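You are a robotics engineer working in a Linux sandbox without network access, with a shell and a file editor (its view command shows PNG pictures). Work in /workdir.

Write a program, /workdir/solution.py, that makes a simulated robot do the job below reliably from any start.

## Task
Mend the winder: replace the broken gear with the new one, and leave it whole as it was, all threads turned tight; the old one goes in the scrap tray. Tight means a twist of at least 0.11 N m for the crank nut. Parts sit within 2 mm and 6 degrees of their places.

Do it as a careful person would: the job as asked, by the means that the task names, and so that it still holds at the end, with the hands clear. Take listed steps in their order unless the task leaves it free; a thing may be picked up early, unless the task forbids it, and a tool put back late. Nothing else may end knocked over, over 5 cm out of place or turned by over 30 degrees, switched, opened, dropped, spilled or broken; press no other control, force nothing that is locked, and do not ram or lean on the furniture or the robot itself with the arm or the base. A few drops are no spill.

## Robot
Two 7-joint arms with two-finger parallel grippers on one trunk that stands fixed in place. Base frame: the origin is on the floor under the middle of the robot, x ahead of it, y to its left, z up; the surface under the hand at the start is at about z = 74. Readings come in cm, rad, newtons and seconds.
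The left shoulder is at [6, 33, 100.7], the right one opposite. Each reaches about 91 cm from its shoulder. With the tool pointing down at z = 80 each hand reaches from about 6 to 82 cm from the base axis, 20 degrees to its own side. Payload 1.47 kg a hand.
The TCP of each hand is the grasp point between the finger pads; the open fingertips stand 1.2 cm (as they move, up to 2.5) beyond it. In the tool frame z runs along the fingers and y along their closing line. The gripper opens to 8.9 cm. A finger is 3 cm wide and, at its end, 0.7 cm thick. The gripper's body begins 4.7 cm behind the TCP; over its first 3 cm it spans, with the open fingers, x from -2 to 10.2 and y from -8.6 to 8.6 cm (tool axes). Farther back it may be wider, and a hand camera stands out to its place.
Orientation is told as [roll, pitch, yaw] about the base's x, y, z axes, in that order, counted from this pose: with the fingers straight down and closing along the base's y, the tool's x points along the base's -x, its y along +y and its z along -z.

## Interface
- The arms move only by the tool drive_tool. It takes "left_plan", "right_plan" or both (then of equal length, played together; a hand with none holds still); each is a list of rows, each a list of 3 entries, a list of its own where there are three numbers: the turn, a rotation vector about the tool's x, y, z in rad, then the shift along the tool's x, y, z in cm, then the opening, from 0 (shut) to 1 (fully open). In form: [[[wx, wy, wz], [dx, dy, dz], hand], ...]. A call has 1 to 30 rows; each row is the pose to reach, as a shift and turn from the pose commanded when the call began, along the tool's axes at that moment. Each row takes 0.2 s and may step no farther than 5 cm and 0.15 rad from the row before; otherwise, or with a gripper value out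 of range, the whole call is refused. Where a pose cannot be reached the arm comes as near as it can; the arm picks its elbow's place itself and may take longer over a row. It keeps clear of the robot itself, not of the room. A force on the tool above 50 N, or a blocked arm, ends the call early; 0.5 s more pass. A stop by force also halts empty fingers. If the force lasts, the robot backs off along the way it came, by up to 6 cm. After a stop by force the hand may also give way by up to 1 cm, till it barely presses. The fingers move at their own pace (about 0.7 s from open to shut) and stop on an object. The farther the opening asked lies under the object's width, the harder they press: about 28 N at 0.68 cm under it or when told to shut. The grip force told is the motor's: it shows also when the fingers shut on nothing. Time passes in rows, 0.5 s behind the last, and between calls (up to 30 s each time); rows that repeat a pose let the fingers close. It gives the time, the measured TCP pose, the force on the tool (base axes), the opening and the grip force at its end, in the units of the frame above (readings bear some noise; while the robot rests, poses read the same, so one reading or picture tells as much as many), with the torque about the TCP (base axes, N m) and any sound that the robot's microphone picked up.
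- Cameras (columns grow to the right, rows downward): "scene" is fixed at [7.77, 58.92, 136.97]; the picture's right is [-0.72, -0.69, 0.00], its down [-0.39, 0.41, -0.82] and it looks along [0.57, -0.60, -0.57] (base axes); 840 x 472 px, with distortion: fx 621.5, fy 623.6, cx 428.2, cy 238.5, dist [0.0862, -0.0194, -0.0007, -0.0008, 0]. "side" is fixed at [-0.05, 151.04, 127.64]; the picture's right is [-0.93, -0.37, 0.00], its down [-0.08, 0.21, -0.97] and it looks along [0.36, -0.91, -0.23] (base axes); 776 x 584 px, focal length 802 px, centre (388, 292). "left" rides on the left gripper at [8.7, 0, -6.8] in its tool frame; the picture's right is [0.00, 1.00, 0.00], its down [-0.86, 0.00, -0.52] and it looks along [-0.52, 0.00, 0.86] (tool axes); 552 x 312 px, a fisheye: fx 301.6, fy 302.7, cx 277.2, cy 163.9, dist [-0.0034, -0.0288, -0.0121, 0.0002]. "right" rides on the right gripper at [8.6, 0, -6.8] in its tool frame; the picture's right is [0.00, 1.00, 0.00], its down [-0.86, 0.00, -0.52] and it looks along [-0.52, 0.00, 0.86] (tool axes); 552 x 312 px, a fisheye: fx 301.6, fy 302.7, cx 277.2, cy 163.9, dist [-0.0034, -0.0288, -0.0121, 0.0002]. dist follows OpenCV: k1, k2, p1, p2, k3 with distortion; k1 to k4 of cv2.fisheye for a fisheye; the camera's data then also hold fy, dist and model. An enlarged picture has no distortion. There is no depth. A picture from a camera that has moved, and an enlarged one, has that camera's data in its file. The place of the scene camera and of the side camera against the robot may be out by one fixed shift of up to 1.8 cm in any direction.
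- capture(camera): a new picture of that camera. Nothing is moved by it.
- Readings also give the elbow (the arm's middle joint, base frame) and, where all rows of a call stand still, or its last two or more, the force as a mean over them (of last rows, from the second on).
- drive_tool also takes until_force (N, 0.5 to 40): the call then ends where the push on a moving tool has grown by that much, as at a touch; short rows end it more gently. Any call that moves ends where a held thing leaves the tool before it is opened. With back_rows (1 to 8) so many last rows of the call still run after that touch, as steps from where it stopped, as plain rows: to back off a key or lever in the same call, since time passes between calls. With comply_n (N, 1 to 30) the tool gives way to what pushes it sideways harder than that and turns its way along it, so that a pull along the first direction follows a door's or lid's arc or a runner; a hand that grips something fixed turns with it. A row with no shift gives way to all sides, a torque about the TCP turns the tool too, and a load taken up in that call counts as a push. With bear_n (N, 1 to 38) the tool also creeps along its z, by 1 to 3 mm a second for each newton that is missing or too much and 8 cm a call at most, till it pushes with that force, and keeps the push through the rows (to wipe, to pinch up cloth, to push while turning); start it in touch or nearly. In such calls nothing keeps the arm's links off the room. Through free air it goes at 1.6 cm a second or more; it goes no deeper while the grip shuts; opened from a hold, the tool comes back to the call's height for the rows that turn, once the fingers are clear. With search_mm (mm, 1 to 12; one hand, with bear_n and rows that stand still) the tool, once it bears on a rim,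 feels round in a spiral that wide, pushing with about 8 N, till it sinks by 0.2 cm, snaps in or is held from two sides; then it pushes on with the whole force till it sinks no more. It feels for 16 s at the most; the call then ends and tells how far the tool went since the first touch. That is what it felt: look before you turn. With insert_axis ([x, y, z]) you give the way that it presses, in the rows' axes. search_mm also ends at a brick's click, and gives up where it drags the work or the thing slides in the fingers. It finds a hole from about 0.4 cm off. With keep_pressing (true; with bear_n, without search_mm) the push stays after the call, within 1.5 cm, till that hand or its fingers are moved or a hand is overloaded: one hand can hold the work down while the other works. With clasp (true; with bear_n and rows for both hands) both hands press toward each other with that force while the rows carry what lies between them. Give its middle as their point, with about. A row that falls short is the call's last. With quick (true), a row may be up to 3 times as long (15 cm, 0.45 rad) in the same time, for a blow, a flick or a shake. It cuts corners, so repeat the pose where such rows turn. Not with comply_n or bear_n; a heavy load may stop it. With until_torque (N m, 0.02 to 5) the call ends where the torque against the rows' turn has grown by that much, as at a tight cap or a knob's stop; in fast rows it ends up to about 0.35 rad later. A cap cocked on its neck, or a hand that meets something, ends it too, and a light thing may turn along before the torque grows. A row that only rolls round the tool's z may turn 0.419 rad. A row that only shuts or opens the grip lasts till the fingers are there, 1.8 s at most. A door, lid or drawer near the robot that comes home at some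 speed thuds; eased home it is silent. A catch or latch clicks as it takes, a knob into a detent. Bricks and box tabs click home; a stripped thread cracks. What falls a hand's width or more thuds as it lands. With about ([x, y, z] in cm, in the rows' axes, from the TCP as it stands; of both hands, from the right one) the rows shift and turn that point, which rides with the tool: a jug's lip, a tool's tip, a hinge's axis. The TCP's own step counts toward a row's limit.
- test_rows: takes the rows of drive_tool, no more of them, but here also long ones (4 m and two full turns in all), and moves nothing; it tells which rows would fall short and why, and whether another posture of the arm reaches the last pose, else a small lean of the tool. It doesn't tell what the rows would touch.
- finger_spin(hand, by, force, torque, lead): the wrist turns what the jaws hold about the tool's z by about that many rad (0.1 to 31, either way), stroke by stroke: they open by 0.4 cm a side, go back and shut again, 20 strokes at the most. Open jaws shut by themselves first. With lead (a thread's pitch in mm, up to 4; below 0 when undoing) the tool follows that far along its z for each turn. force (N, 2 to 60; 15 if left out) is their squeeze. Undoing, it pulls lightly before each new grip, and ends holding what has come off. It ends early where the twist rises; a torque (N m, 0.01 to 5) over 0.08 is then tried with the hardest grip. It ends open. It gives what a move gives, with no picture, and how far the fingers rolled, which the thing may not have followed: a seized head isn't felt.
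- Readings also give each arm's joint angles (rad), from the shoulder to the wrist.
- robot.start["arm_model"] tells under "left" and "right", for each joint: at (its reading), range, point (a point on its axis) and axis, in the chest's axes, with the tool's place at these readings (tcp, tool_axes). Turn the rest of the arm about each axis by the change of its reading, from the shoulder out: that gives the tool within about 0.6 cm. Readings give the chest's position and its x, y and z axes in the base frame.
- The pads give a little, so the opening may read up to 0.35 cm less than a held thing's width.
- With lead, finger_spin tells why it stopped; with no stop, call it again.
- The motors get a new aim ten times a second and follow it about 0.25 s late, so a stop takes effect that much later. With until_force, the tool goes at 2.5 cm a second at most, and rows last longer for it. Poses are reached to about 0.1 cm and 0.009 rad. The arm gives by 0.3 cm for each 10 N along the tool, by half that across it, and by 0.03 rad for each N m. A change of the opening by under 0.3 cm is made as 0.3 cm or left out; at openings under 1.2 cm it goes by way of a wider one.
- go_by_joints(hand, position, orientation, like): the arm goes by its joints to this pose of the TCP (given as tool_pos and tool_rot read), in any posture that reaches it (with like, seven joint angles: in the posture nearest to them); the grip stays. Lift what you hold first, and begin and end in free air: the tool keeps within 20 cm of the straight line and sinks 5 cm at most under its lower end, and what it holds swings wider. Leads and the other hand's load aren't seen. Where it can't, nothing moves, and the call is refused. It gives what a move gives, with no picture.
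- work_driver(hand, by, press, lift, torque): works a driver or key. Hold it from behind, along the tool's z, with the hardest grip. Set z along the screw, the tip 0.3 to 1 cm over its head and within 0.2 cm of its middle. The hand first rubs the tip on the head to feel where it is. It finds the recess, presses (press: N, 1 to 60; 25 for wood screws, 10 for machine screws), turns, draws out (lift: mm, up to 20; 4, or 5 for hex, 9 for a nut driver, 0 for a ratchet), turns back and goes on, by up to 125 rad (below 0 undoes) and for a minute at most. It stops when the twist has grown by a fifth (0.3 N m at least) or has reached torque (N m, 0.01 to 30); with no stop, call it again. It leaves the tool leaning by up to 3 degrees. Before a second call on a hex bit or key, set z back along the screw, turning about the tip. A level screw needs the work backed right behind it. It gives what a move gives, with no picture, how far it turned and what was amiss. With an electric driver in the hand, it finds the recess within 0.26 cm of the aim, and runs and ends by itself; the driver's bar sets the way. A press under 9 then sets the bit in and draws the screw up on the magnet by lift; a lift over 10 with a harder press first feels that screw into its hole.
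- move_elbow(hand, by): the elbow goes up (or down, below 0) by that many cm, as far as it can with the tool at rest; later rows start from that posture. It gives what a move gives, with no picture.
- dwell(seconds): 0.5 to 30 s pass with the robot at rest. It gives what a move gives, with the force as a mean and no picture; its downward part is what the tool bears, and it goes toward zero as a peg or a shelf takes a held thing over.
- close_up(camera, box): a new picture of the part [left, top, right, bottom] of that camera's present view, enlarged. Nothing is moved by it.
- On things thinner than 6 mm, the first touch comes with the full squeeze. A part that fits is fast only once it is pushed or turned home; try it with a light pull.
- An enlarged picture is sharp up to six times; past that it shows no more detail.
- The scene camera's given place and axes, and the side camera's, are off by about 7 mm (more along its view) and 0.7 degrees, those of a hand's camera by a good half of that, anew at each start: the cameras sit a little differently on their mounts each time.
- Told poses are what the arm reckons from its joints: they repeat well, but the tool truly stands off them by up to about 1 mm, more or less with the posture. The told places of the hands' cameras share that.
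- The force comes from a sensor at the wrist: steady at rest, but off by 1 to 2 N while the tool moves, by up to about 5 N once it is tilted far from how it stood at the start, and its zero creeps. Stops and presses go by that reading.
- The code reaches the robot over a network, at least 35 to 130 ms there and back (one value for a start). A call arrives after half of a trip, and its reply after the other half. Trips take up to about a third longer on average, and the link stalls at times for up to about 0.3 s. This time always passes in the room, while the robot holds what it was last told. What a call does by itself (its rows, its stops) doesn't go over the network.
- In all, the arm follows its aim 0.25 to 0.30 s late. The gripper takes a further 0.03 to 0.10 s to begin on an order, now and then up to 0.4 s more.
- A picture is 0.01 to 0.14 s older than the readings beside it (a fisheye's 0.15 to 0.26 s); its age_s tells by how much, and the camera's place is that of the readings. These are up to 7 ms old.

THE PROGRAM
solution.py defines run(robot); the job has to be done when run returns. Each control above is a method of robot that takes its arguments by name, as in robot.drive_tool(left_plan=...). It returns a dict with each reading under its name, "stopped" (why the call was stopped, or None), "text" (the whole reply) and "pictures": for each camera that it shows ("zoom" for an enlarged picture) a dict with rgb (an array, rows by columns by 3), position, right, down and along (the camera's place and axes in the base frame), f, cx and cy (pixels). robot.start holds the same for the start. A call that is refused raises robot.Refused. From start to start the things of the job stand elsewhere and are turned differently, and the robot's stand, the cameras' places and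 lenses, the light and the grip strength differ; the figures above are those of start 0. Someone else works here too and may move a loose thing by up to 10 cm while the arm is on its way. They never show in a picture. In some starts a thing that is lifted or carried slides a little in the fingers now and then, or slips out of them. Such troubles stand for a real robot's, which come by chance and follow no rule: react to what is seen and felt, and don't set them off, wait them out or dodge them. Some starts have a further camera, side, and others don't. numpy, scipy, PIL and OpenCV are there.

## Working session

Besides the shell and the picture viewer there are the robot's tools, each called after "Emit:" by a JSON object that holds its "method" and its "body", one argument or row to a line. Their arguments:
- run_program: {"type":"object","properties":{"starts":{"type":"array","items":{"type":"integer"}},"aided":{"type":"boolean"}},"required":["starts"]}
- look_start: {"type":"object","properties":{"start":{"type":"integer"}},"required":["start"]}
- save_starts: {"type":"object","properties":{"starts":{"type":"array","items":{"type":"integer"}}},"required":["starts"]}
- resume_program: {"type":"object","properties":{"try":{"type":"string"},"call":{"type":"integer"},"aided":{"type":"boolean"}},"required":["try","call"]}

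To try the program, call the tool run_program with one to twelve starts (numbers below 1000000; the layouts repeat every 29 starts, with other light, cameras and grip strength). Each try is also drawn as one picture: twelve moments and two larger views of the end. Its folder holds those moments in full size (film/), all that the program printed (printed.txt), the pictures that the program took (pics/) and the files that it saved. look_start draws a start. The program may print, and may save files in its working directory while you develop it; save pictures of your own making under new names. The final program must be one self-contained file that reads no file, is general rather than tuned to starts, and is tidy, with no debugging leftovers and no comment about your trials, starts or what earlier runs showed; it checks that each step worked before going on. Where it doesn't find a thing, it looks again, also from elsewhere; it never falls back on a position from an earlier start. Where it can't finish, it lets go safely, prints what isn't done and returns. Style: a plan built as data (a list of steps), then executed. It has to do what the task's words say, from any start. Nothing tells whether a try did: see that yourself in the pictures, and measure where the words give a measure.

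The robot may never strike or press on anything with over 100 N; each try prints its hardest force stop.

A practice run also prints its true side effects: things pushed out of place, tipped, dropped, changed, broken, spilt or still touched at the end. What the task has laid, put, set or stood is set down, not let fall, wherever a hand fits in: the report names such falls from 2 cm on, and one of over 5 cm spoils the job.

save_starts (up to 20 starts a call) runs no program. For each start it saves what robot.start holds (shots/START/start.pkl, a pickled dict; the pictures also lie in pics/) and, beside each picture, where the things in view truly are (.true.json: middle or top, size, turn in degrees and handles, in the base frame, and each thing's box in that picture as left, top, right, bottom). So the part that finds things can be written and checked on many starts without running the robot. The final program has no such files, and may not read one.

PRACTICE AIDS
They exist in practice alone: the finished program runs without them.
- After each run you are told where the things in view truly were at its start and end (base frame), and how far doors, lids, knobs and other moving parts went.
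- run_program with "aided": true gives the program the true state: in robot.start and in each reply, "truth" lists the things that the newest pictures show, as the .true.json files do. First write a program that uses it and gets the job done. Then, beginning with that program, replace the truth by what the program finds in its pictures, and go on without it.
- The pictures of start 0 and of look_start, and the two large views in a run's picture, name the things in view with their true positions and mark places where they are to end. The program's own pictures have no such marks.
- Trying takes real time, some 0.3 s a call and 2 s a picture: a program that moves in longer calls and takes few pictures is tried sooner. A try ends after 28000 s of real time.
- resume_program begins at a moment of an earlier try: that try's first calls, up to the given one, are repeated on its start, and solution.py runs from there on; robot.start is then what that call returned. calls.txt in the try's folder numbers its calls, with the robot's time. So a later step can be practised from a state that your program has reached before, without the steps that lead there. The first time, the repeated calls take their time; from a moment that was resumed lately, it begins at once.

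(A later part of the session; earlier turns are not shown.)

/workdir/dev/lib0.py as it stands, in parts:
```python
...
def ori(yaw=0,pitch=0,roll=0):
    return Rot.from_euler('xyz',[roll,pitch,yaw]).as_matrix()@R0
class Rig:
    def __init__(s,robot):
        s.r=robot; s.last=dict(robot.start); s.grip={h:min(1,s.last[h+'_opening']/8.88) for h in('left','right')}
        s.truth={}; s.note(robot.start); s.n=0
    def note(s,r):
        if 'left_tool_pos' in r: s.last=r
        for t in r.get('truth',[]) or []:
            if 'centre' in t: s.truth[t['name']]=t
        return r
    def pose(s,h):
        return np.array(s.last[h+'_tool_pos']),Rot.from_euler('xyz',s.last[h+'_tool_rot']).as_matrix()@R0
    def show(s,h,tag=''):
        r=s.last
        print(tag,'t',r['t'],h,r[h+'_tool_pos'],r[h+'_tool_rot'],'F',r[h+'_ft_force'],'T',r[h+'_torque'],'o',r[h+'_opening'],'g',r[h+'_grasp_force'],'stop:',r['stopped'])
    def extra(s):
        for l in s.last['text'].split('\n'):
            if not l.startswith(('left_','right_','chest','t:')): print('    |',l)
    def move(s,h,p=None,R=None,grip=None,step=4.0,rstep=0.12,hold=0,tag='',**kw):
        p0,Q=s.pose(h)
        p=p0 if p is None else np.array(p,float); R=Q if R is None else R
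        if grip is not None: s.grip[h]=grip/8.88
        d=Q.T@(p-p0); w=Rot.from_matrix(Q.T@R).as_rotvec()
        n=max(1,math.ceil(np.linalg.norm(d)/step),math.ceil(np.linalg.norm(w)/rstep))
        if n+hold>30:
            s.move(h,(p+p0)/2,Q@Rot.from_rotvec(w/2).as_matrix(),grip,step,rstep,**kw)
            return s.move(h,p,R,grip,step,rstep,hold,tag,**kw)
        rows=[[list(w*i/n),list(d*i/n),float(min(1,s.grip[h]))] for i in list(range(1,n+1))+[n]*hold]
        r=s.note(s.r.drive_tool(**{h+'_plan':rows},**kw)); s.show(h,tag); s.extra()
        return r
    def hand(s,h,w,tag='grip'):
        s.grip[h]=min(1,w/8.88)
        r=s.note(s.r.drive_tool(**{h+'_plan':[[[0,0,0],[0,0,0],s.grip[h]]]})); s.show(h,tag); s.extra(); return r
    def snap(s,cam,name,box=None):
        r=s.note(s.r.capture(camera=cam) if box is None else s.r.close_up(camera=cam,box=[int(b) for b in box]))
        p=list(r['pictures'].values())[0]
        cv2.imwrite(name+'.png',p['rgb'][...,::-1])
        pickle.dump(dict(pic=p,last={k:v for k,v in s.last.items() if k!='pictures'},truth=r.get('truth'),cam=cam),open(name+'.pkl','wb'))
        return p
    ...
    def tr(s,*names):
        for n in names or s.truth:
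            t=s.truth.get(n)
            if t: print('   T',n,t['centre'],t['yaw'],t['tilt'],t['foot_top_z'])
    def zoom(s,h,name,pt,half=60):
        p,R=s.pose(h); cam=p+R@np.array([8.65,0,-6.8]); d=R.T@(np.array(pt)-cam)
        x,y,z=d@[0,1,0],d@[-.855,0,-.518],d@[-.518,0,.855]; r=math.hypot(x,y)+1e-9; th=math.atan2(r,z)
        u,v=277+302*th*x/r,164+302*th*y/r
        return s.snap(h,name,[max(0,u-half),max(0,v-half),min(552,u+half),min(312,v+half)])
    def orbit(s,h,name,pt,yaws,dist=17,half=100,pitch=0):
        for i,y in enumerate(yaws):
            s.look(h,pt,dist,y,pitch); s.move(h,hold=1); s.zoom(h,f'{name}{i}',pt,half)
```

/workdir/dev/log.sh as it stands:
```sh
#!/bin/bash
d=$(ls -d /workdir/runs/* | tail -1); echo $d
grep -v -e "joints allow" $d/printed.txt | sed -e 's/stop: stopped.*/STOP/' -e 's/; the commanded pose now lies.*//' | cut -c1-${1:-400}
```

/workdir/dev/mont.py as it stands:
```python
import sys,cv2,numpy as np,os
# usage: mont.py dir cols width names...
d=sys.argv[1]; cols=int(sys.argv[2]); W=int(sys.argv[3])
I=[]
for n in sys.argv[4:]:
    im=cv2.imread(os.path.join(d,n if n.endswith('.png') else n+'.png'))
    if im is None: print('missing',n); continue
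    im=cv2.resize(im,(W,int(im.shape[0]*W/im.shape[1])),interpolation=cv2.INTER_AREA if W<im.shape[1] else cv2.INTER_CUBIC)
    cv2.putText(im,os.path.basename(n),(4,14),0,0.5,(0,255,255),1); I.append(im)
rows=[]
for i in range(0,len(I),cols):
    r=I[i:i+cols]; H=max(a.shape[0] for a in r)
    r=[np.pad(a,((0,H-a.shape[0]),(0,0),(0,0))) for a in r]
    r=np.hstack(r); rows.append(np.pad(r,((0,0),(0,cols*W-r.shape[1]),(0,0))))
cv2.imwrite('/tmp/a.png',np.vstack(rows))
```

View /tmp/a.png

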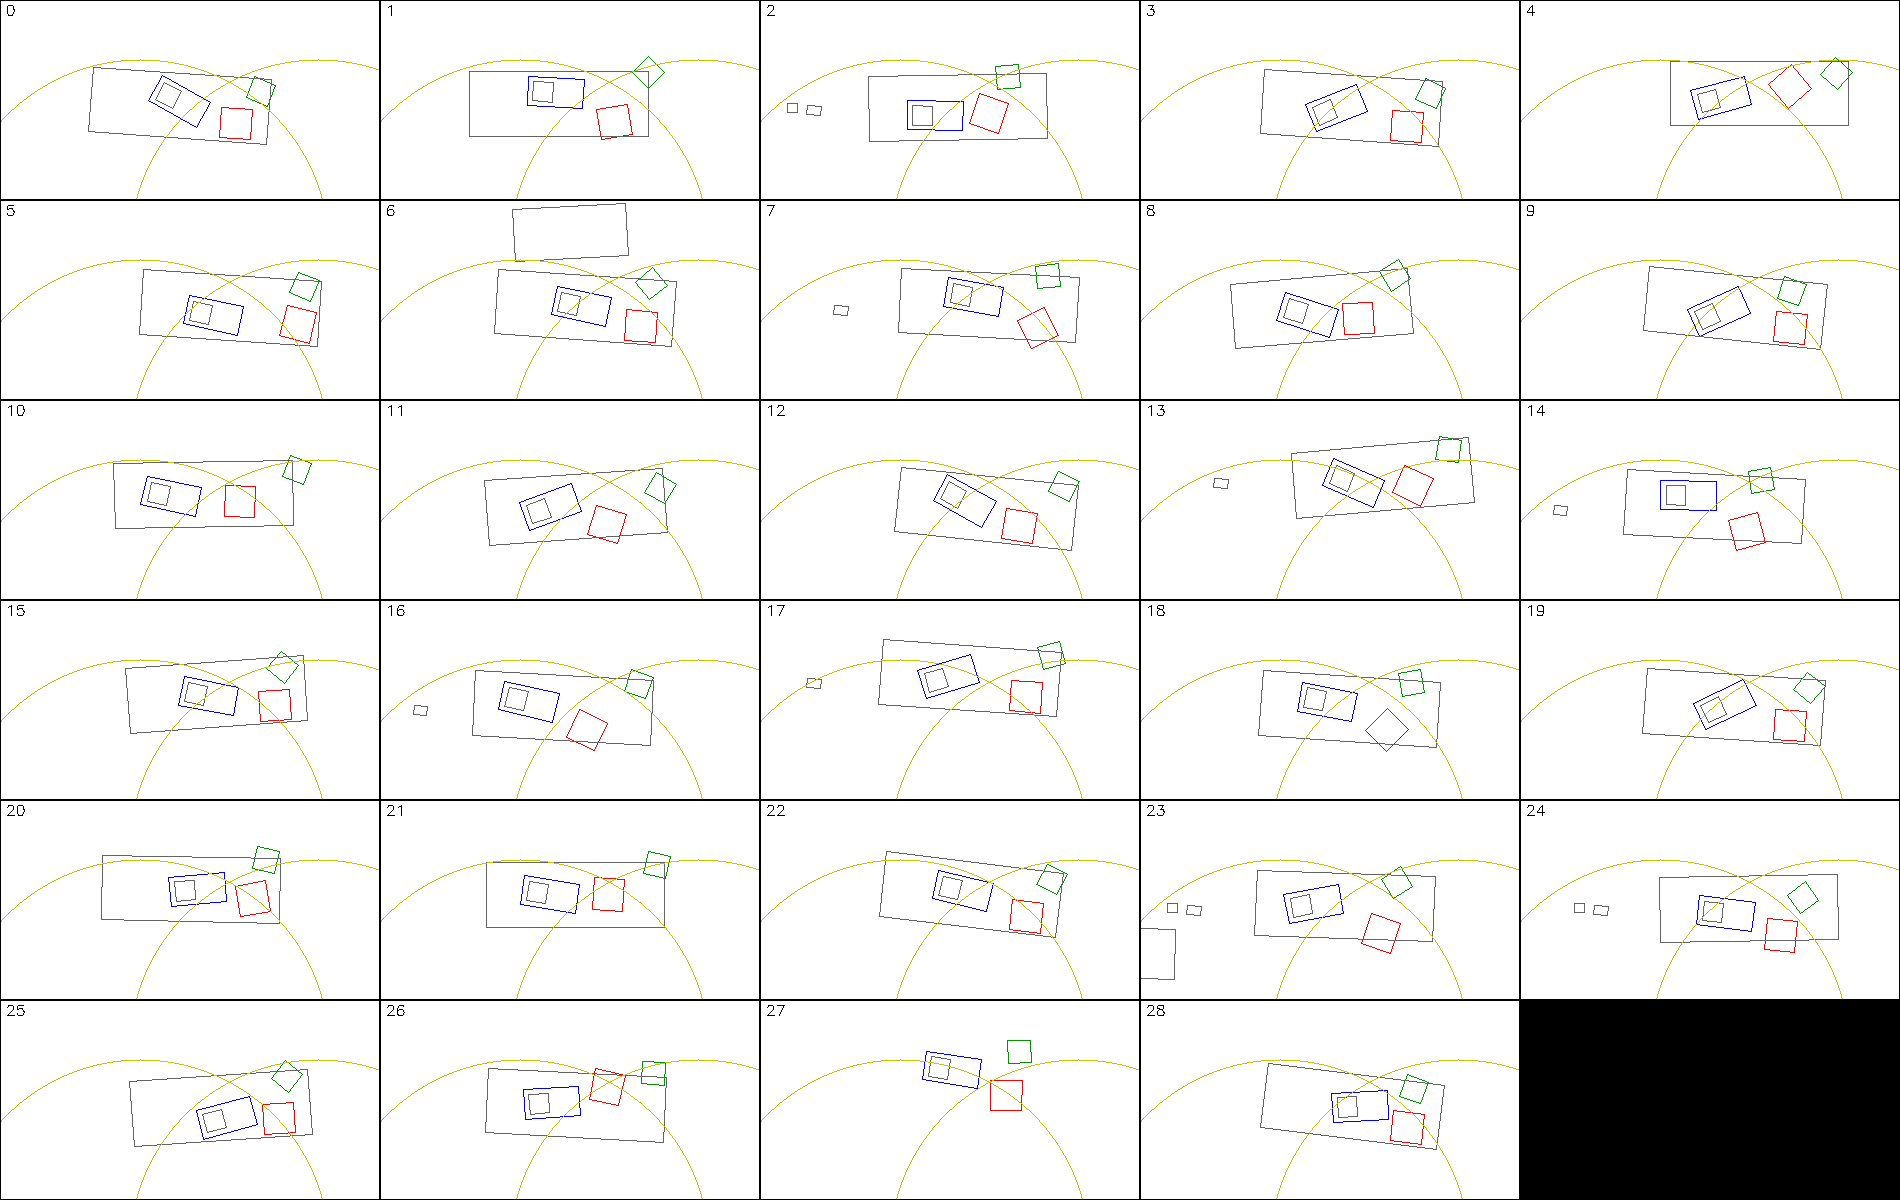

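```bash
cd /workdir; cat > dev/sheet.py <<'EOF'
import pickle,cv2,numpy as np,sys
cam=sys.argv[1]; W=int(sys.argv[2]); cols=int(sys.argv[3]); S=range(int(sys.argv[4]),int(sys.argv[5]))
I=[]
for s in S:
    d=pickle.load(open(f'shots/{s}/start.pkl','rb')); im=d['pictures'][cam]['rgb'][...,::-1].copy()
    im=cv2.resize(im,(W,W*472//840),interpolation=cv2.INTER_AREA); cv2.putText(im,str(s),(4,18),0,0.6,(0,255,255),2); I.append(im)
while len(I)%cols: I.append(I[0]*0)
cv2.imwrite(sys.argv[6],np.vstack([np.hstack(I[i:i+cols]) for i in range(0,len(I),cols)]))
EOF
python3 dev/sheet.py right 390 5 0 29 /tmp/a.png; python3 dev/sheet.py left 390 5 0 29 /tmp/b.png; python3 dev/sheet.py scene 390 5 0 29 /tmp/c.png; python3 -c "
import pickle
for s in range(0,29,3):
    d=pickle.load(open(f'shots/{s}/start.pkl','rb'))
    print(s,[(c,p['rgb'].shape[:2],p['f'],p['cx'],p['cy'],p.get('model')) for c,p in d['pictures'].items()])
"
```

```text
0 [('scene', (472, 840), 621.5, 428.2, 238.5, 'radial'), ('right', (312, 552), 301.6, 277.2, 163.9, 'fisheye'), ('left', (312, 552), 301.6, 277.2, 163.9, 'fisheye'), ('side', (584, 776), 802.3, 388.0, 292.0, None)]
3 [('scene', (472, 840), 621.5, 428.2, 238.5, 'radial'), ('right', (312, 552), 301.6, 277.2, 163.9, 'fisheye'), ('left', (312, 552), 301.6, 277.2, 163.9, 'fisheye'), ('side', (584, 776), 802.3, 388.0, 292.0, None)]
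6 [('scene', (472, 840), 621.5, 428.2, 238.5, 'radial'), ('right', (312, 552), 301.6, 277.2, 163.9, 'fisheye'), ('left', (312, 552), 301.6, 277.2, 163.9, 'fisheye'), ('side', (584, 776), 802.3, 388.0, 292.0, None)]
9 [('scene', (472, 840), 621.5, 428.2, 238.5, 'radial'), ('right', (312, 552), 301.6, 277.2, 163.9, 'fisheye'), ('left', (312, 552), 301.6, 277.2, 163.9, 'fisheye'), ('side', (584, 776), 802.3, 388.0, 292.0, None)]
12 [('scene', (472, 840), 567.5, 428.2, 238.5, 'radial'), ('right', (312, 552), 301.6, 277.2, 163.9, 'fisheye'), ('left', (312, 552), 301.6, 277.2, 163.9, 'fisheye'), ('side', (584, 776), 802.3, 388.0, 292.0, None)]
15 [('scene', (472, 840), 604.3, 428.2, 238.5, 'radial'), ('right', (312, 552), 301.6, 277.2, 163.9, 'fisheye'), ('left', (312, 552), 301.6, 277.2, 163.9, 'fisheye'), ('side', (584, 776), 802.3, 388.0, 292.0, None)]
18 [('scene', (472, 840), 621.5, 428.2, 238.5, 'radial'), ('right', (312, 552), 301.6, 277.2, 163.9, 'fisheye'), ('left', (312, 552), 301.6, 277.2, 163.9, 'fisheye'), ('side', (584, 776), 802.3, 388.0, 292.0, None)]
21 [('scene', (472, 840), 621.5, 428.2, 238.5, 'radial'), ('right', (312, 552), 301.6, 277.2, 163.9, 'fisheye'), ('left', (312, 552), 301.6, 277.2, 163.9, 'fisheye'), ('side', (584, 776), 799.3, 388.0, 292.0, None)]
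24 [('scene', (472, 840), 486.0, 428.2, 238.5, 'radial'), ('right', (312, 552), 301.6, 277.2, 163.9, 'fisheye'), ('left', (312, 552), 301.6, 277.2, 163.9, 'fisheye'), ('side', (584, 776), 802.3, 388.0, 292.0, None)]
27 [('scene', (472, 840), 620.8, 428.2, 238.5, 'radial'), ('right', (312, 552), 301.6, 277.2, 163.9, 'fisheye'), ('left', (312, 552), 301.6, 277.2, 163.9, 'fisheye'), ('side', (584, 776), 802.3, 388.0, 292.0, None)]
```

View /tmp/b.png

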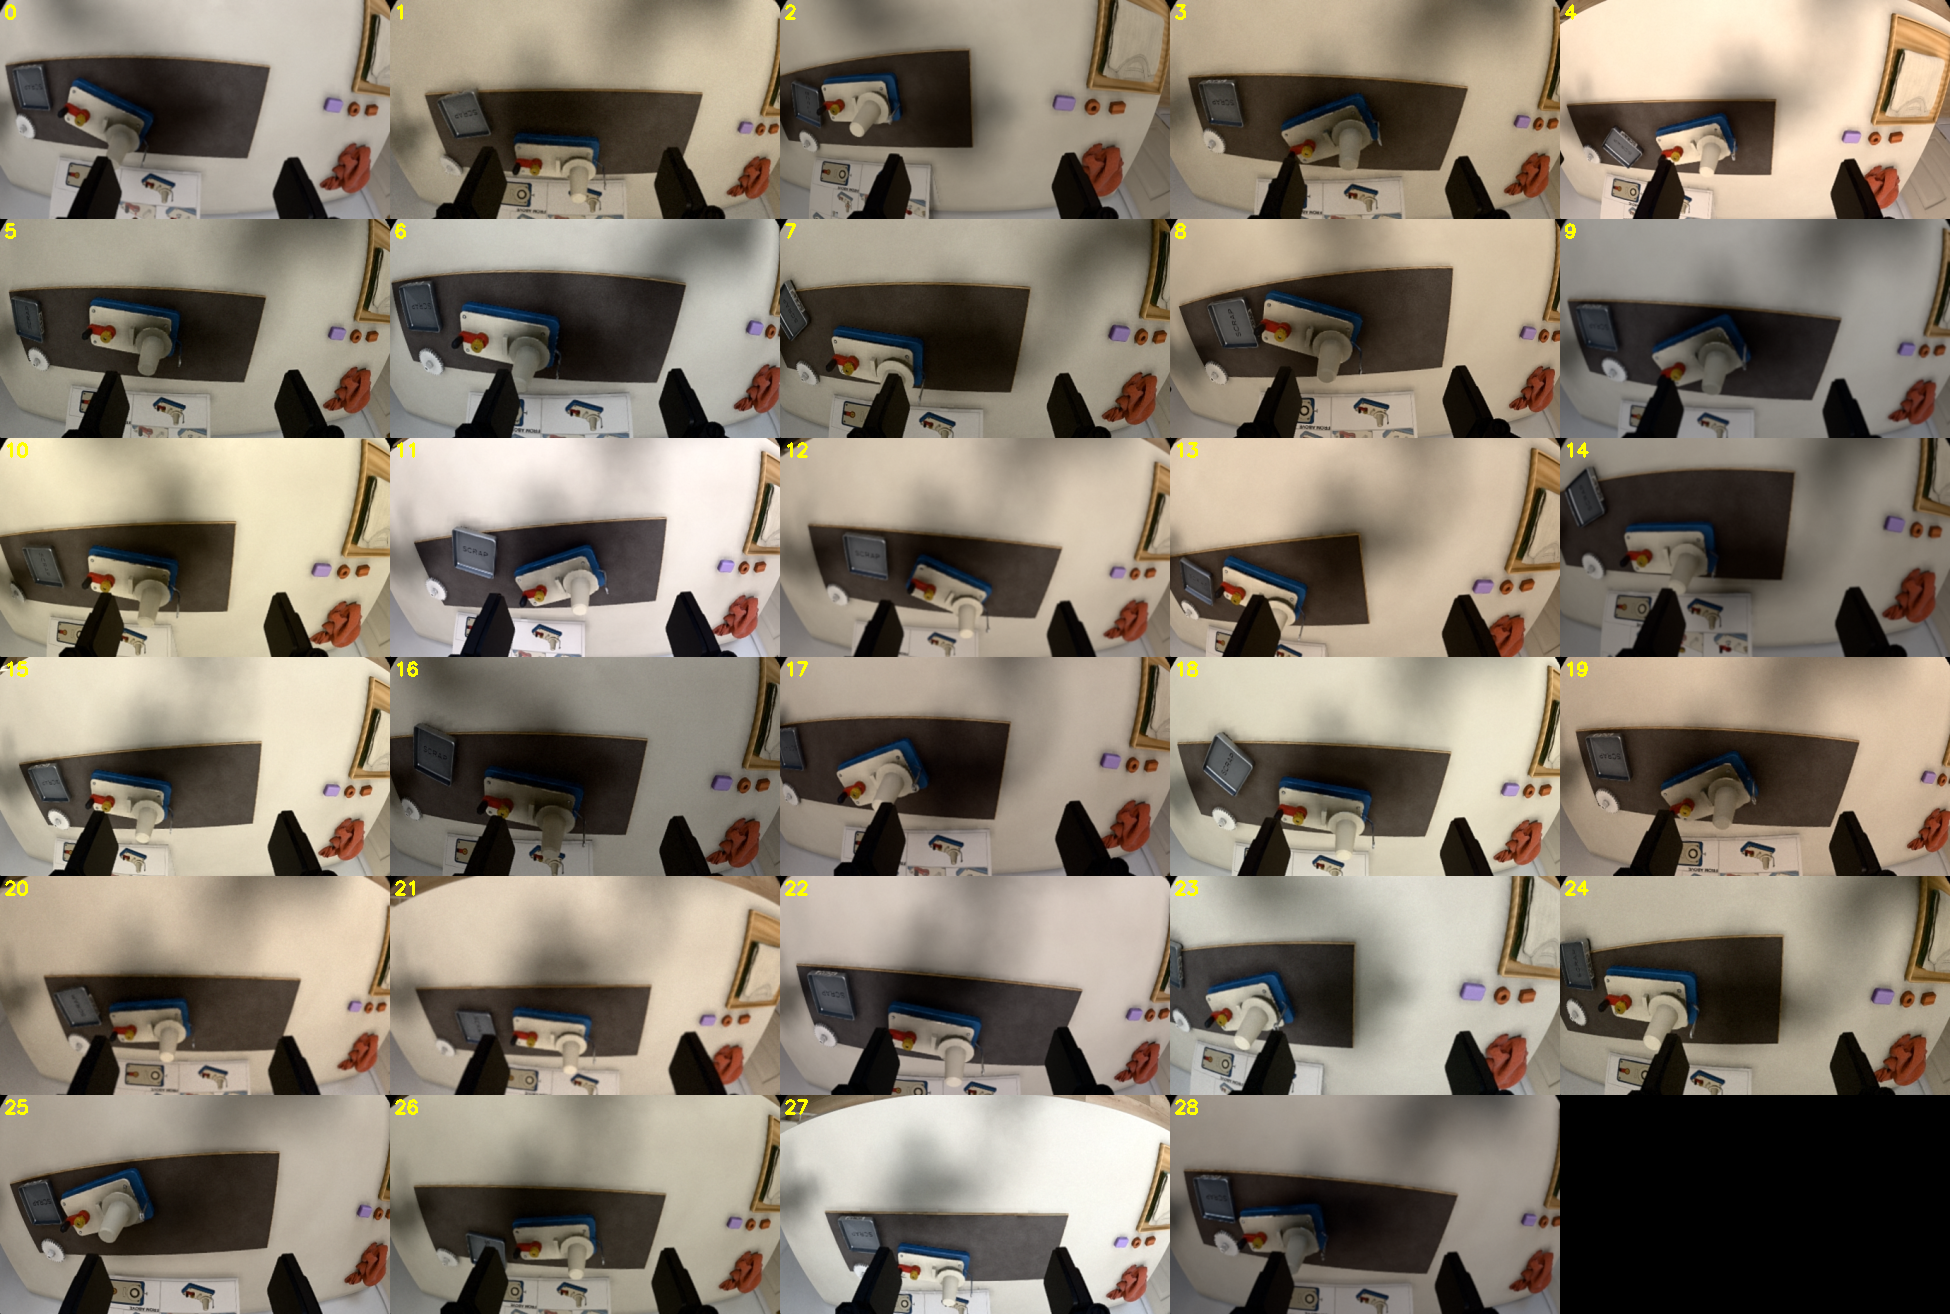

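View /tmp/c.png

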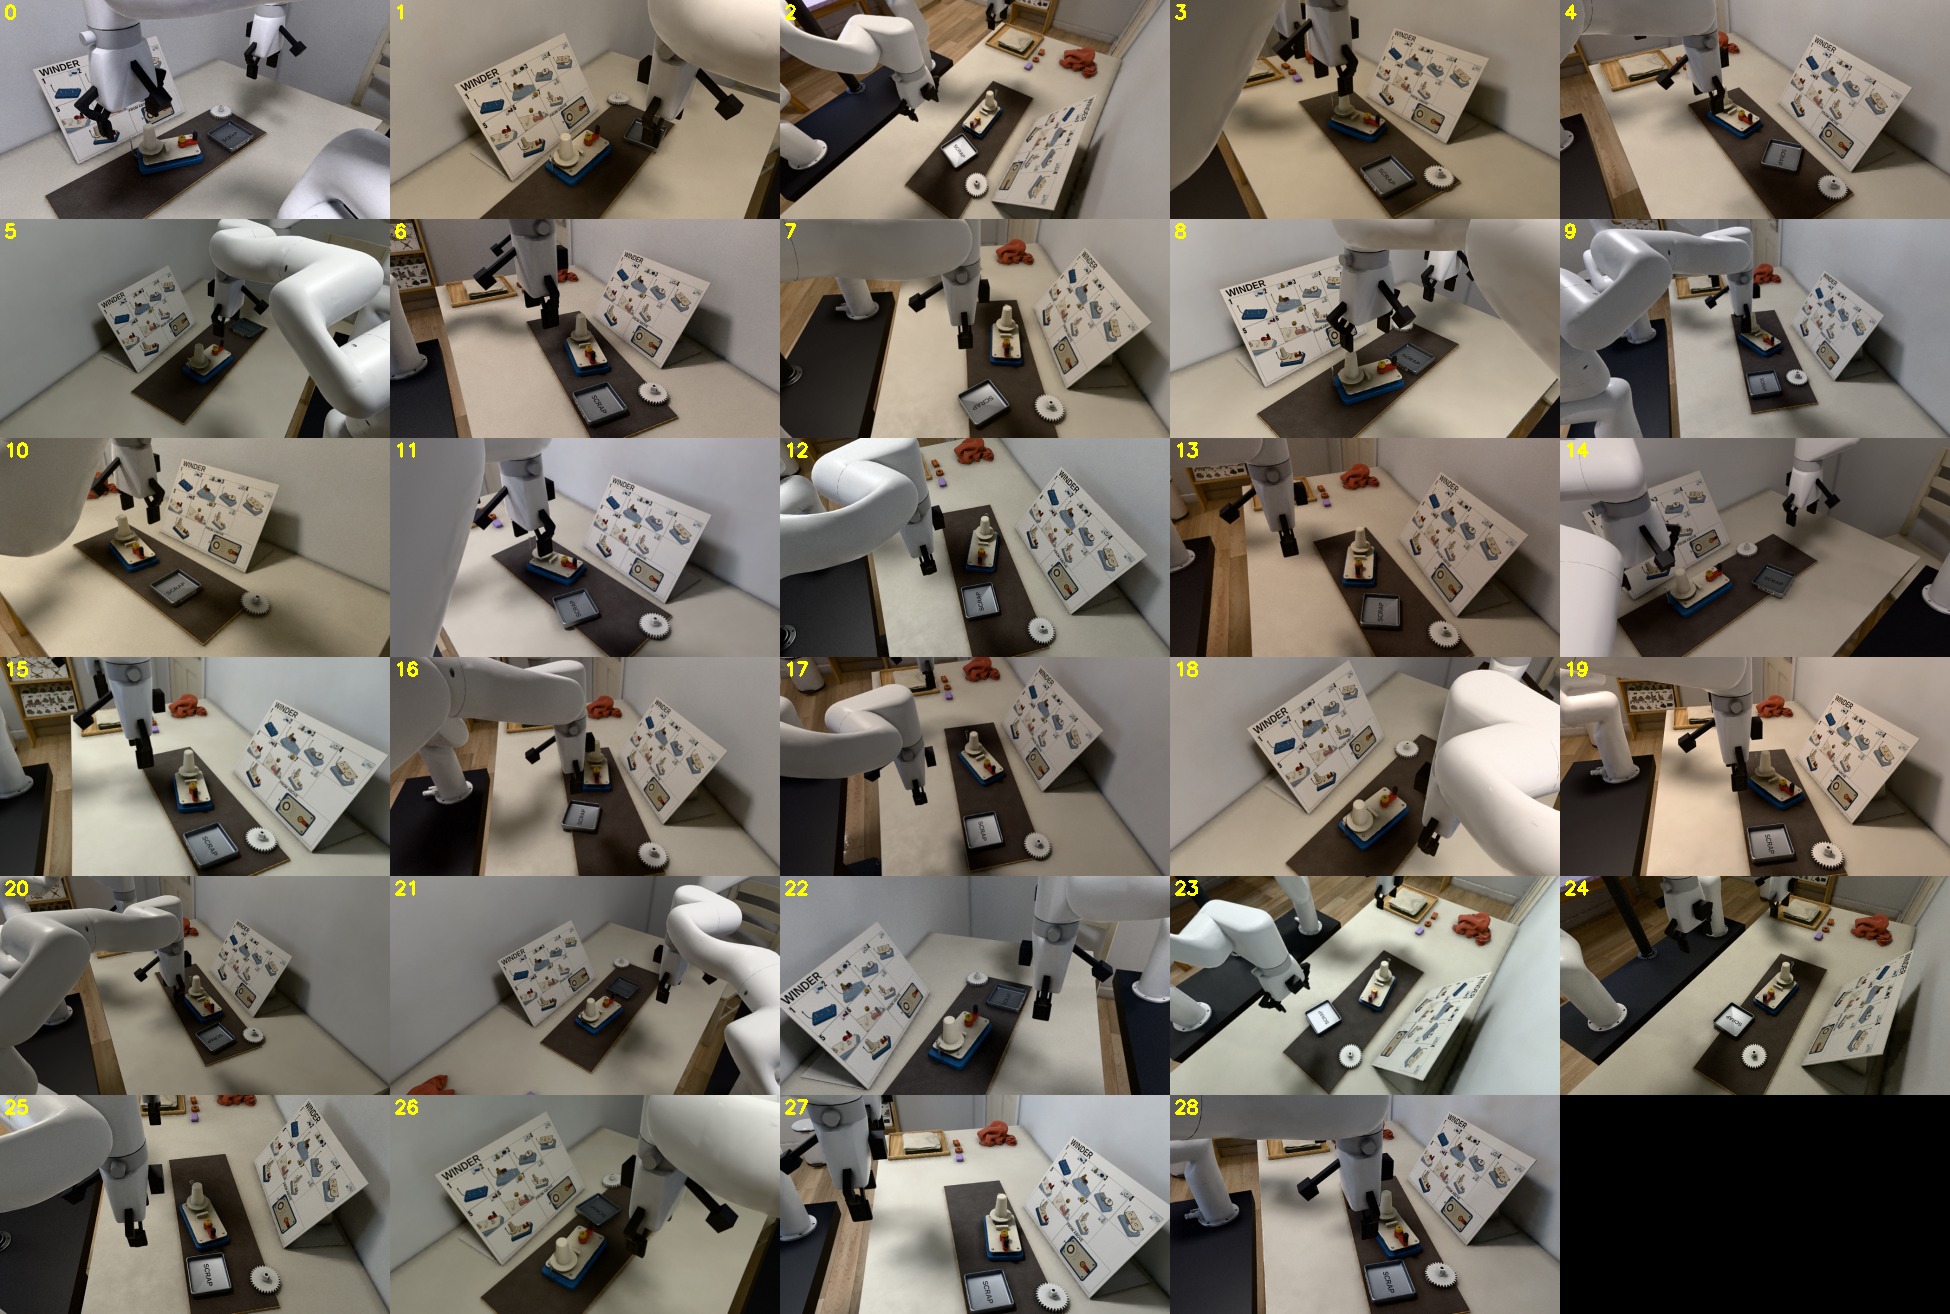

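```bash
cd /workdir; python3 - <<'EOF'
s=open('dev/lib0.py').read()
s=s.replace("s.truth={}; s.note(robot.start); s.n=0","s.truth={}; s.note(robot.start); s.n=0; s.cmd={h:s.pose(h) for h in('left','right')}")
s=s.replace("        p0,Q=s.pose(h)\n        p=p0 if","        p0,Q=s.cmd[h]\n        p=p0 if")
s=s.replace("""**kw)); s.show(h,tag); s.extra()
        return r""","""**kw)); s.show(h,tag); s.extra()
        pm,Rm=s.pose(h)
        if r['stopped'] or 'out of reach' in r['text'] or 'bear_n' in kw:
            u=(p-p0)/(np.linalg.norm(p-p0)+1e-9)
            s.cmd[h]=(p0+u*(u@(pm-p0)),R if np.linalg.norm(w)<0.02 else Rm) if "row's line" in r['text'] else (pm,Rm)
        elif np.linalg.norm(r[h+'_ft_force'])<1.8: s.cmd[h]=(p+0.3*(pm-p),Rot.from_rotvec(0.3*Rot.from_matrix(Rm@R.T).as_rotvec()).as_matrix()@R)
        else: s.cmd[h]=(p,R)
        return r
    def spin(s,h,**kw):
        r=s.note(s.r.finger_spin(hand=h,**kw)); s.show(h,'spin'); s.extra(); s.cmd[h]=s.pose(h); return r""")
open('dev/lib0.py','w').write(s)
EOF
cat > dev/e8.py <<'EOF'
def run(robot):
    g=Rig(robot); T=dict(g.truth); L='left'
    psi=math.radians(-119.6); ex=np.array([math.cos(psi),math.sin(psi),0]); ey=np.array([-ex[1],ex[0],0]); O=np.array([57.88,14.18,0]); Z=np.array([0,0,1.])
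    R=ori(psi-math.pi/2)
    P=O-5.0*ex
    for k in range(3):
        g.move(L,P+Z*86,R,grip=2.6)
        g.move(L,P+Z*81.0,R,step=1,hold=1); g.hand(L,0); g.tr('gear guard')
        g.move(L,P+Z*82,R,step=0.2,tag='lift')
        g.move(L,P+Z*85,R,step=0.5,tag='lift'); g.tr('gear guard')
        g.move(L,P+Z*90,R); g.snap(L,'g5')
        if g.last['left_opening']>0.5: break
    Q=np.array([39,25,0]);R2=ori(-math.pi)
    g.move(L,Q+Z*90,R2); g.move(L,Q+Z*78,R2); g.move(L,Q+Z*75,R2,step=0.2,until_force=3,tag='touch'); g.hand(L,8.88); g.move(L,Q+Z*90,R2)
    g.zoom(L,'g6',Q+Z*74.4,150); g.tr('gear guard')
    g.move(L,O+Z*93,R)
    g.orbit(L,'h',O-3.8*ex+Z*77.5,[psi-3.0,psi-1.57,psi,psi+1.2],dist=24,half=130)
    g.move(L,O+Z*87,ori(psi),grip=3); g.zoom(L,'k0',O+Z*78,100)
    g.zoom(L,'k1',O-5*ex+Z*77.5,60)
    R=ori(psi)
    g.move(L,O+Z*81.3,R,step=1,hold=1); g.hand(L,0.6); g.snap(L,'k2')
    g.move(L,O+Z*83,R,step=0.2,tag='lift'); g.snap(L,'k3'); g.tr()
    g.move(L,O+Z*87,R,step=0.5,tag='lift'); g.snap(L,'k4'); g.zoom(L,'k4z',O+Z*84,100); g.snap('side','k4s',[290,290,420,400])
    g.move(L,O+Z*90,R); g.snap(L,'k5')
    Q=np.array([52.2,-2.5,0]); R2=ori(-math.pi/2)
    g.move(L,Q+Z*90,R2); g.move(L,Q+Z*81,R2); g.move(L,Q+Z*78,R2,step=0.2,until_force=3,tag='touch'); g.hand(L,8.88); g.move(L,Q+Z*92,R2)
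    g.orbit(L,'t',Q+Z*76,[-0.3,-1.57,-3.0,-4.7],dist=22,half=110)
    g.move(L,Q+Z*95,R2); g.move(L,[50,30,97],R)
    H='right'; N=np.array([64.1,-11.7,0]); Rn=ori(math.radians(-112))
    g.move(H,N+Z*95,Rn)
    g.orbit(H,'ng',N+Z*76,[-0.4,-1.95,-3.3,-4.7],dist=19,half=90)
    g.move(H,N+Z*86,Rn,grip=3); g.move(H,N+Z*79.4,Rn,step=1,hold=1); g.hand(H,0.6); g.move(H,N+Z*86,Rn,step=1); g.zoom(H,'ngh',N+Z*83,110)
    M=np.array([40,5,0]); Rm=ori(-math.pi/2)
    g.move(H,M+Z*86,Rm); g.move(H,M+Z*79.5,Rm); g.move(H,M+Z*77,Rm,step=0.2,until_force=3,tag='touch'); g.hand(H,4); g.move(H,M+Z*92,Rm); g.move(H,[42,-30,98],Rm)
    g.move(L,M+Z*92,Rm,grip=8.88)
    g.orbit(L,'nm',M+Z*75,[-1.57,-3.1],dist=19,half=90)
    g.tr()
EOF
cat dev/lib0.py dev/e8.py > solution.py
```

```text
(no output)
```

Emit:
{"method": "resume_program", "body": {
  "try": "runs/008_start0",
  "call": 94,
  "aided": true
}}

```text
start 0: the program ran to its end; ended at 492 s after 90 calls; force stops 0; side effects: none; picture: runs/011_start0/film.png
truly, at the start (base frame, cm): winder base middle [60.4, 18.5, 80.1], turned -119.0 degrees; new gear middle [64.1, -11.7, 76.4], turned -112.0 degrees; gear guard middle [59.8, 17.5, 78.8], turned -119.0 degrees; winder crank middle [57.0, 12.6, 80.7], turned -119.0 degrees; winding cone middle [62.6, 22.5, 83.3], turned -119.0 degrees; crank nut middle [57.9, 14.2, 80.9], turned -119.0 degrees; broken gear middle [57.9, 14.2, 78.3], turned -119.0 degrees; scrap tray top [52.2, -2.5, 75.2], turned -4.0 degrees; scrap tray middle [52.2, -2.5, 75.8], turned -94.0 degrees; winder parts board middle [58.9, 18.3, 74.4], turned -94.0 degrees
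truly, at the end (base frame, cm): winder base middle [60.3, 18.5, 80.1], turned -120.0 degrees; new gear middle [40.0, 5.1, 75.6], turned -90.0 degrees; idler gear middle [60.8, 19.5, 77.2], turned -120.0 degrees; spindle pinion middle [62.6, 22.6, 78.3], turned -120.0 degrees; gear guard middle [39.0, 23.8, 74.9], turned -90.0 degrees; winder crank middle [52.8, 37.2, 76.9], turned -120.0 degrees; winding cone middle [66.0, 46.1, 79.5], turned -121.0 degrees; crank nut middle [53.0, 45.9, 75.5], turned -97.0 degrees; broken gear middle [52.1, -2.4, 76.8], turned -90.0 degrees; scrap tray top [52.2, -2.5, 75.2], turned -4.0 degrees; scrap tray middle [52.2, -2.5, 75.8], turned -94.0 degrees; winder parts board middle [58.9, 18.3, 74.4], turned -94.0 degrees
ong as the tool got
    | right joints allow a turn about the tool's z of: [4.538, -2.967]
    | stopped in row 7 (right hand): the force on the tool changed by as much as was asked; the commanded pose now lies on the row's line, as far along as the tool got
grip t 478.8 right [39.95, 5.04, 78.59] [0.0, 0.0, -1.569] F [0.0, -0.1, 0.4] T [0.02, 0.01, 0.02] o 3.97 g 0.1 stop: None
    | right joints allow a turn about the tool's z of: [4.538, -2.967]
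 t 480.2 right [39.96, 4.9, 92.0] [0.0, 0.0, -1.569] F [-0.1, -0.3, 0.3] T [0.04, 0.0, 0.02] o 3.97 g 0.1 stop: None
    | right joints allow a turn about the tool's z of: [3.84, -2.269]
 t 483.4 right [42.02, -29.96, 98.0] [0.0, -0.002, -1.569] F [0.0, 0.0, 0.4] T [0.02, 0.01, 0.02] o 3.97 g 0.2 stop: None
    | right joints allow a turn about the tool's z of: [4.712, -2.618]
 t 485.6 left [39.95, 4.97, 91.99] [-0.003, 0.003, -1.573] F [0.3, 0.5, -0.7] T [-0.04, 0.04, -0.02] o 8.88 g 0.0 stop: None
    | left joints allow a turn about the tool's z of: [6.109, -0.698]
look t 486.8 left [40.05, 6.26, 84.32] [-0.002, 0.002, -1.571] F [0.4, 0.4, -0.7] T [-0.05, 0.06, 0.0] o 8.88 g 0.1 stop: None
    | left joints allow a turn about the tool's z of: [5.236, -0.873]
 t 487.8 left [40.03, 6.24, 84.43] [-0.002, 0.0, -1.571] F [0.3, 0.1, -0.5] T [0.0, 0.04, -0.01] o 8.88 g 0.0 stop: None
    | left joints allow a turn about the tool's z of: [5.236, -0.873]
look t 491.0 left [41.2, 5.0, 84.42] [-0.004, 0.0, -3.101] F [0.5, 0.3, -0.6] T [-0.04, 0.07, -0.01] o 8.88 g 0.0 stop: None
    | left joints allow a turn about the tool's z of: [3.665, -2.967]
 t 492.0 left [41.19, 5.01, 84.42] [-0.003, 0.0, -3.098] F [0.5, 0.4, -0.6] T [-0.05, 0.07, -0.01] o 8.88 g 0.0 stop: None
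    | left joints allow a turn about the tool's z of: [3.665, -2.967]
   T winder base [60.3, 18.5, 80.1] -120.0 0 [74.8, 85.4]
   T new gear [40.0, 5.1, 75.6] -90.0 0 [74.0, 77.3]
   T spindle pinion [62.6, 22.6, 78.3] -120.0 0 [76.7, 80.0]
   T gear guard [39.0, 23.8, 74.9] -90.0 0 [74.0, 75.8]
   T winder crank [52.8, 37.2, 76.9] -120.0 0 [74.8, 79.0]
   T winding cone [66.0, 46.1, 79.5] -121.0 0 [74.8, 84.3]
   T crank nut [53.0, 45.9, 75.5] -97.0 0 [74.8, 76.2]
   T broken gear [52.1, -2.4, 76.8] -90.0 0 [75.2, 78.5]
   T winder parts board [58.9, 18.3, 74.4] -94.0 0 [74.0, 74.8]
   T winder leaflet [86.0, 17.3, 87.3] -94.0 0 [74.0, 100.5]
   T scrap tray [52.2, -2.5, 75.8] -94.0 0 [74.8, 76.8]
   T idler gear [60.8, 19.5, 77.2] -120.0 0 [76.7, 77.7]
```

```bash
cd /workdir; dev/log.sh | grep -v -e "^ t " -e look -e "^   T"; d=$(ls -d runs/* | tail -1); python3 dev/mont.py $d 4 450 h0 h1 h2 k0 k1 k4z t1 t2 ng1 ngh nm0 g6; tail -1 $d/calls.txt
```

```text
/workdir/runs/011_start0
grip t 360.1 left [60.35, 18.47, 81.04] [-0.004, 0.002, 2.623] F [-0.2, -1.4, 1.4] T [-0.03, 0.14, 0.03] o 1.01 g 27.7 stop: None
lift t 361.7 left [60.35, 18.62, 81.93] [-0.004, 0.002, 2.623] F [0.3, 0.0, -1.1] T [0.01, 0.05, -0.01] o 1.01 g 27.5 stop: None
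lift t 363.7 left [60.33, 18.61, 85.04] [-0.004, 0.002, 2.623] F [0.6, 0.1, -1.2] T [0.0, 0.09, -0.01] o 1.01 g 28.0 stop: None
touch t 370.7 left [39.07, 24.97, 77.21] [-0.002, 0.002, -3.142] F [0.5, -0.1, -0.4] T [-0.03, 0.03, 0.01] o 1.01 g 27.7 STOP
    | stopped in row 6 (left hand): the force on the tool changed by as much as was asked
grip t 372.1 left [39.07, 24.96, 77.2] [-0.002, 0.002, -3.142] F [0.6, 0.0, -0.5] T [0.01, 0.1, -0.01] o 8.88 g 0.1 stop: None
grip t 398.9 left [57.85, 14.15, 81.28] [0.002, 0.002, -2.085] F [0.4, -0.1, 0.2] T [0.02, 0.08, 0.0] o 1.41 g 23.3 stop: None
lift t 401.3 left [57.83, 14.18, 83.01] [0.003, 0.002, -2.085] F [0.5, 0.0, -1.0] T [0.01, 0.07, -0.01] o 1.41 g 23.2 stop: None
lift t 403.6 left [57.89, 14.17, 86.96] [0.003, 0.002, -2.085] F [0.4, 0.1, -1.3] T [-0.01, 0.06, -0.01] o 1.41 g 22.8 stop: None
touch t 409.8 left [52.19, -2.48, 79.77] [-0.002, 0.0, -1.571] F [0.7, 0.0, 0.0] T [0.01, 0.07, -0.01] o 1.41 g 23.1 STOP
    | stopped in row 9 (left hand): the force on the tool changed by as much as was asked
grip t 411.2 left [52.18, -2.47, 79.76] [-0.002, 0.0, -1.571] F [0.5, 0.3, -0.3] T [-0.04, 0.07, -0.01] o 8.88 g 0.1 stop: None
grip t 470.4 right [64.08, -11.76, 79.4] [0.002, -0.002, -1.956] F [-0.1, -0.2, 0.6] T [0.05, 0.0, 0.02] o 1.41 g 23.2 stop: None
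touch t 477.6 right [39.95, 5.05, 78.59] [0.0, 0.0, -1.569] F [-0.2, -0.1, 0.6] T [0.04, -0.02, 0.02] o 1.41 g 24.4 STOP
    | stopped in row 7 (right hand): the force on the tool changed by as much as was asked
grip t 478.8 right [39.95, 5.04, 78.59] [0.0, 0.0, -1.569] F [0.0, -0.1, 0.4] T [0.02, 0.01, 0.02] o 3.97 g 0.1 stop: None
184 492.1 s close_up
```

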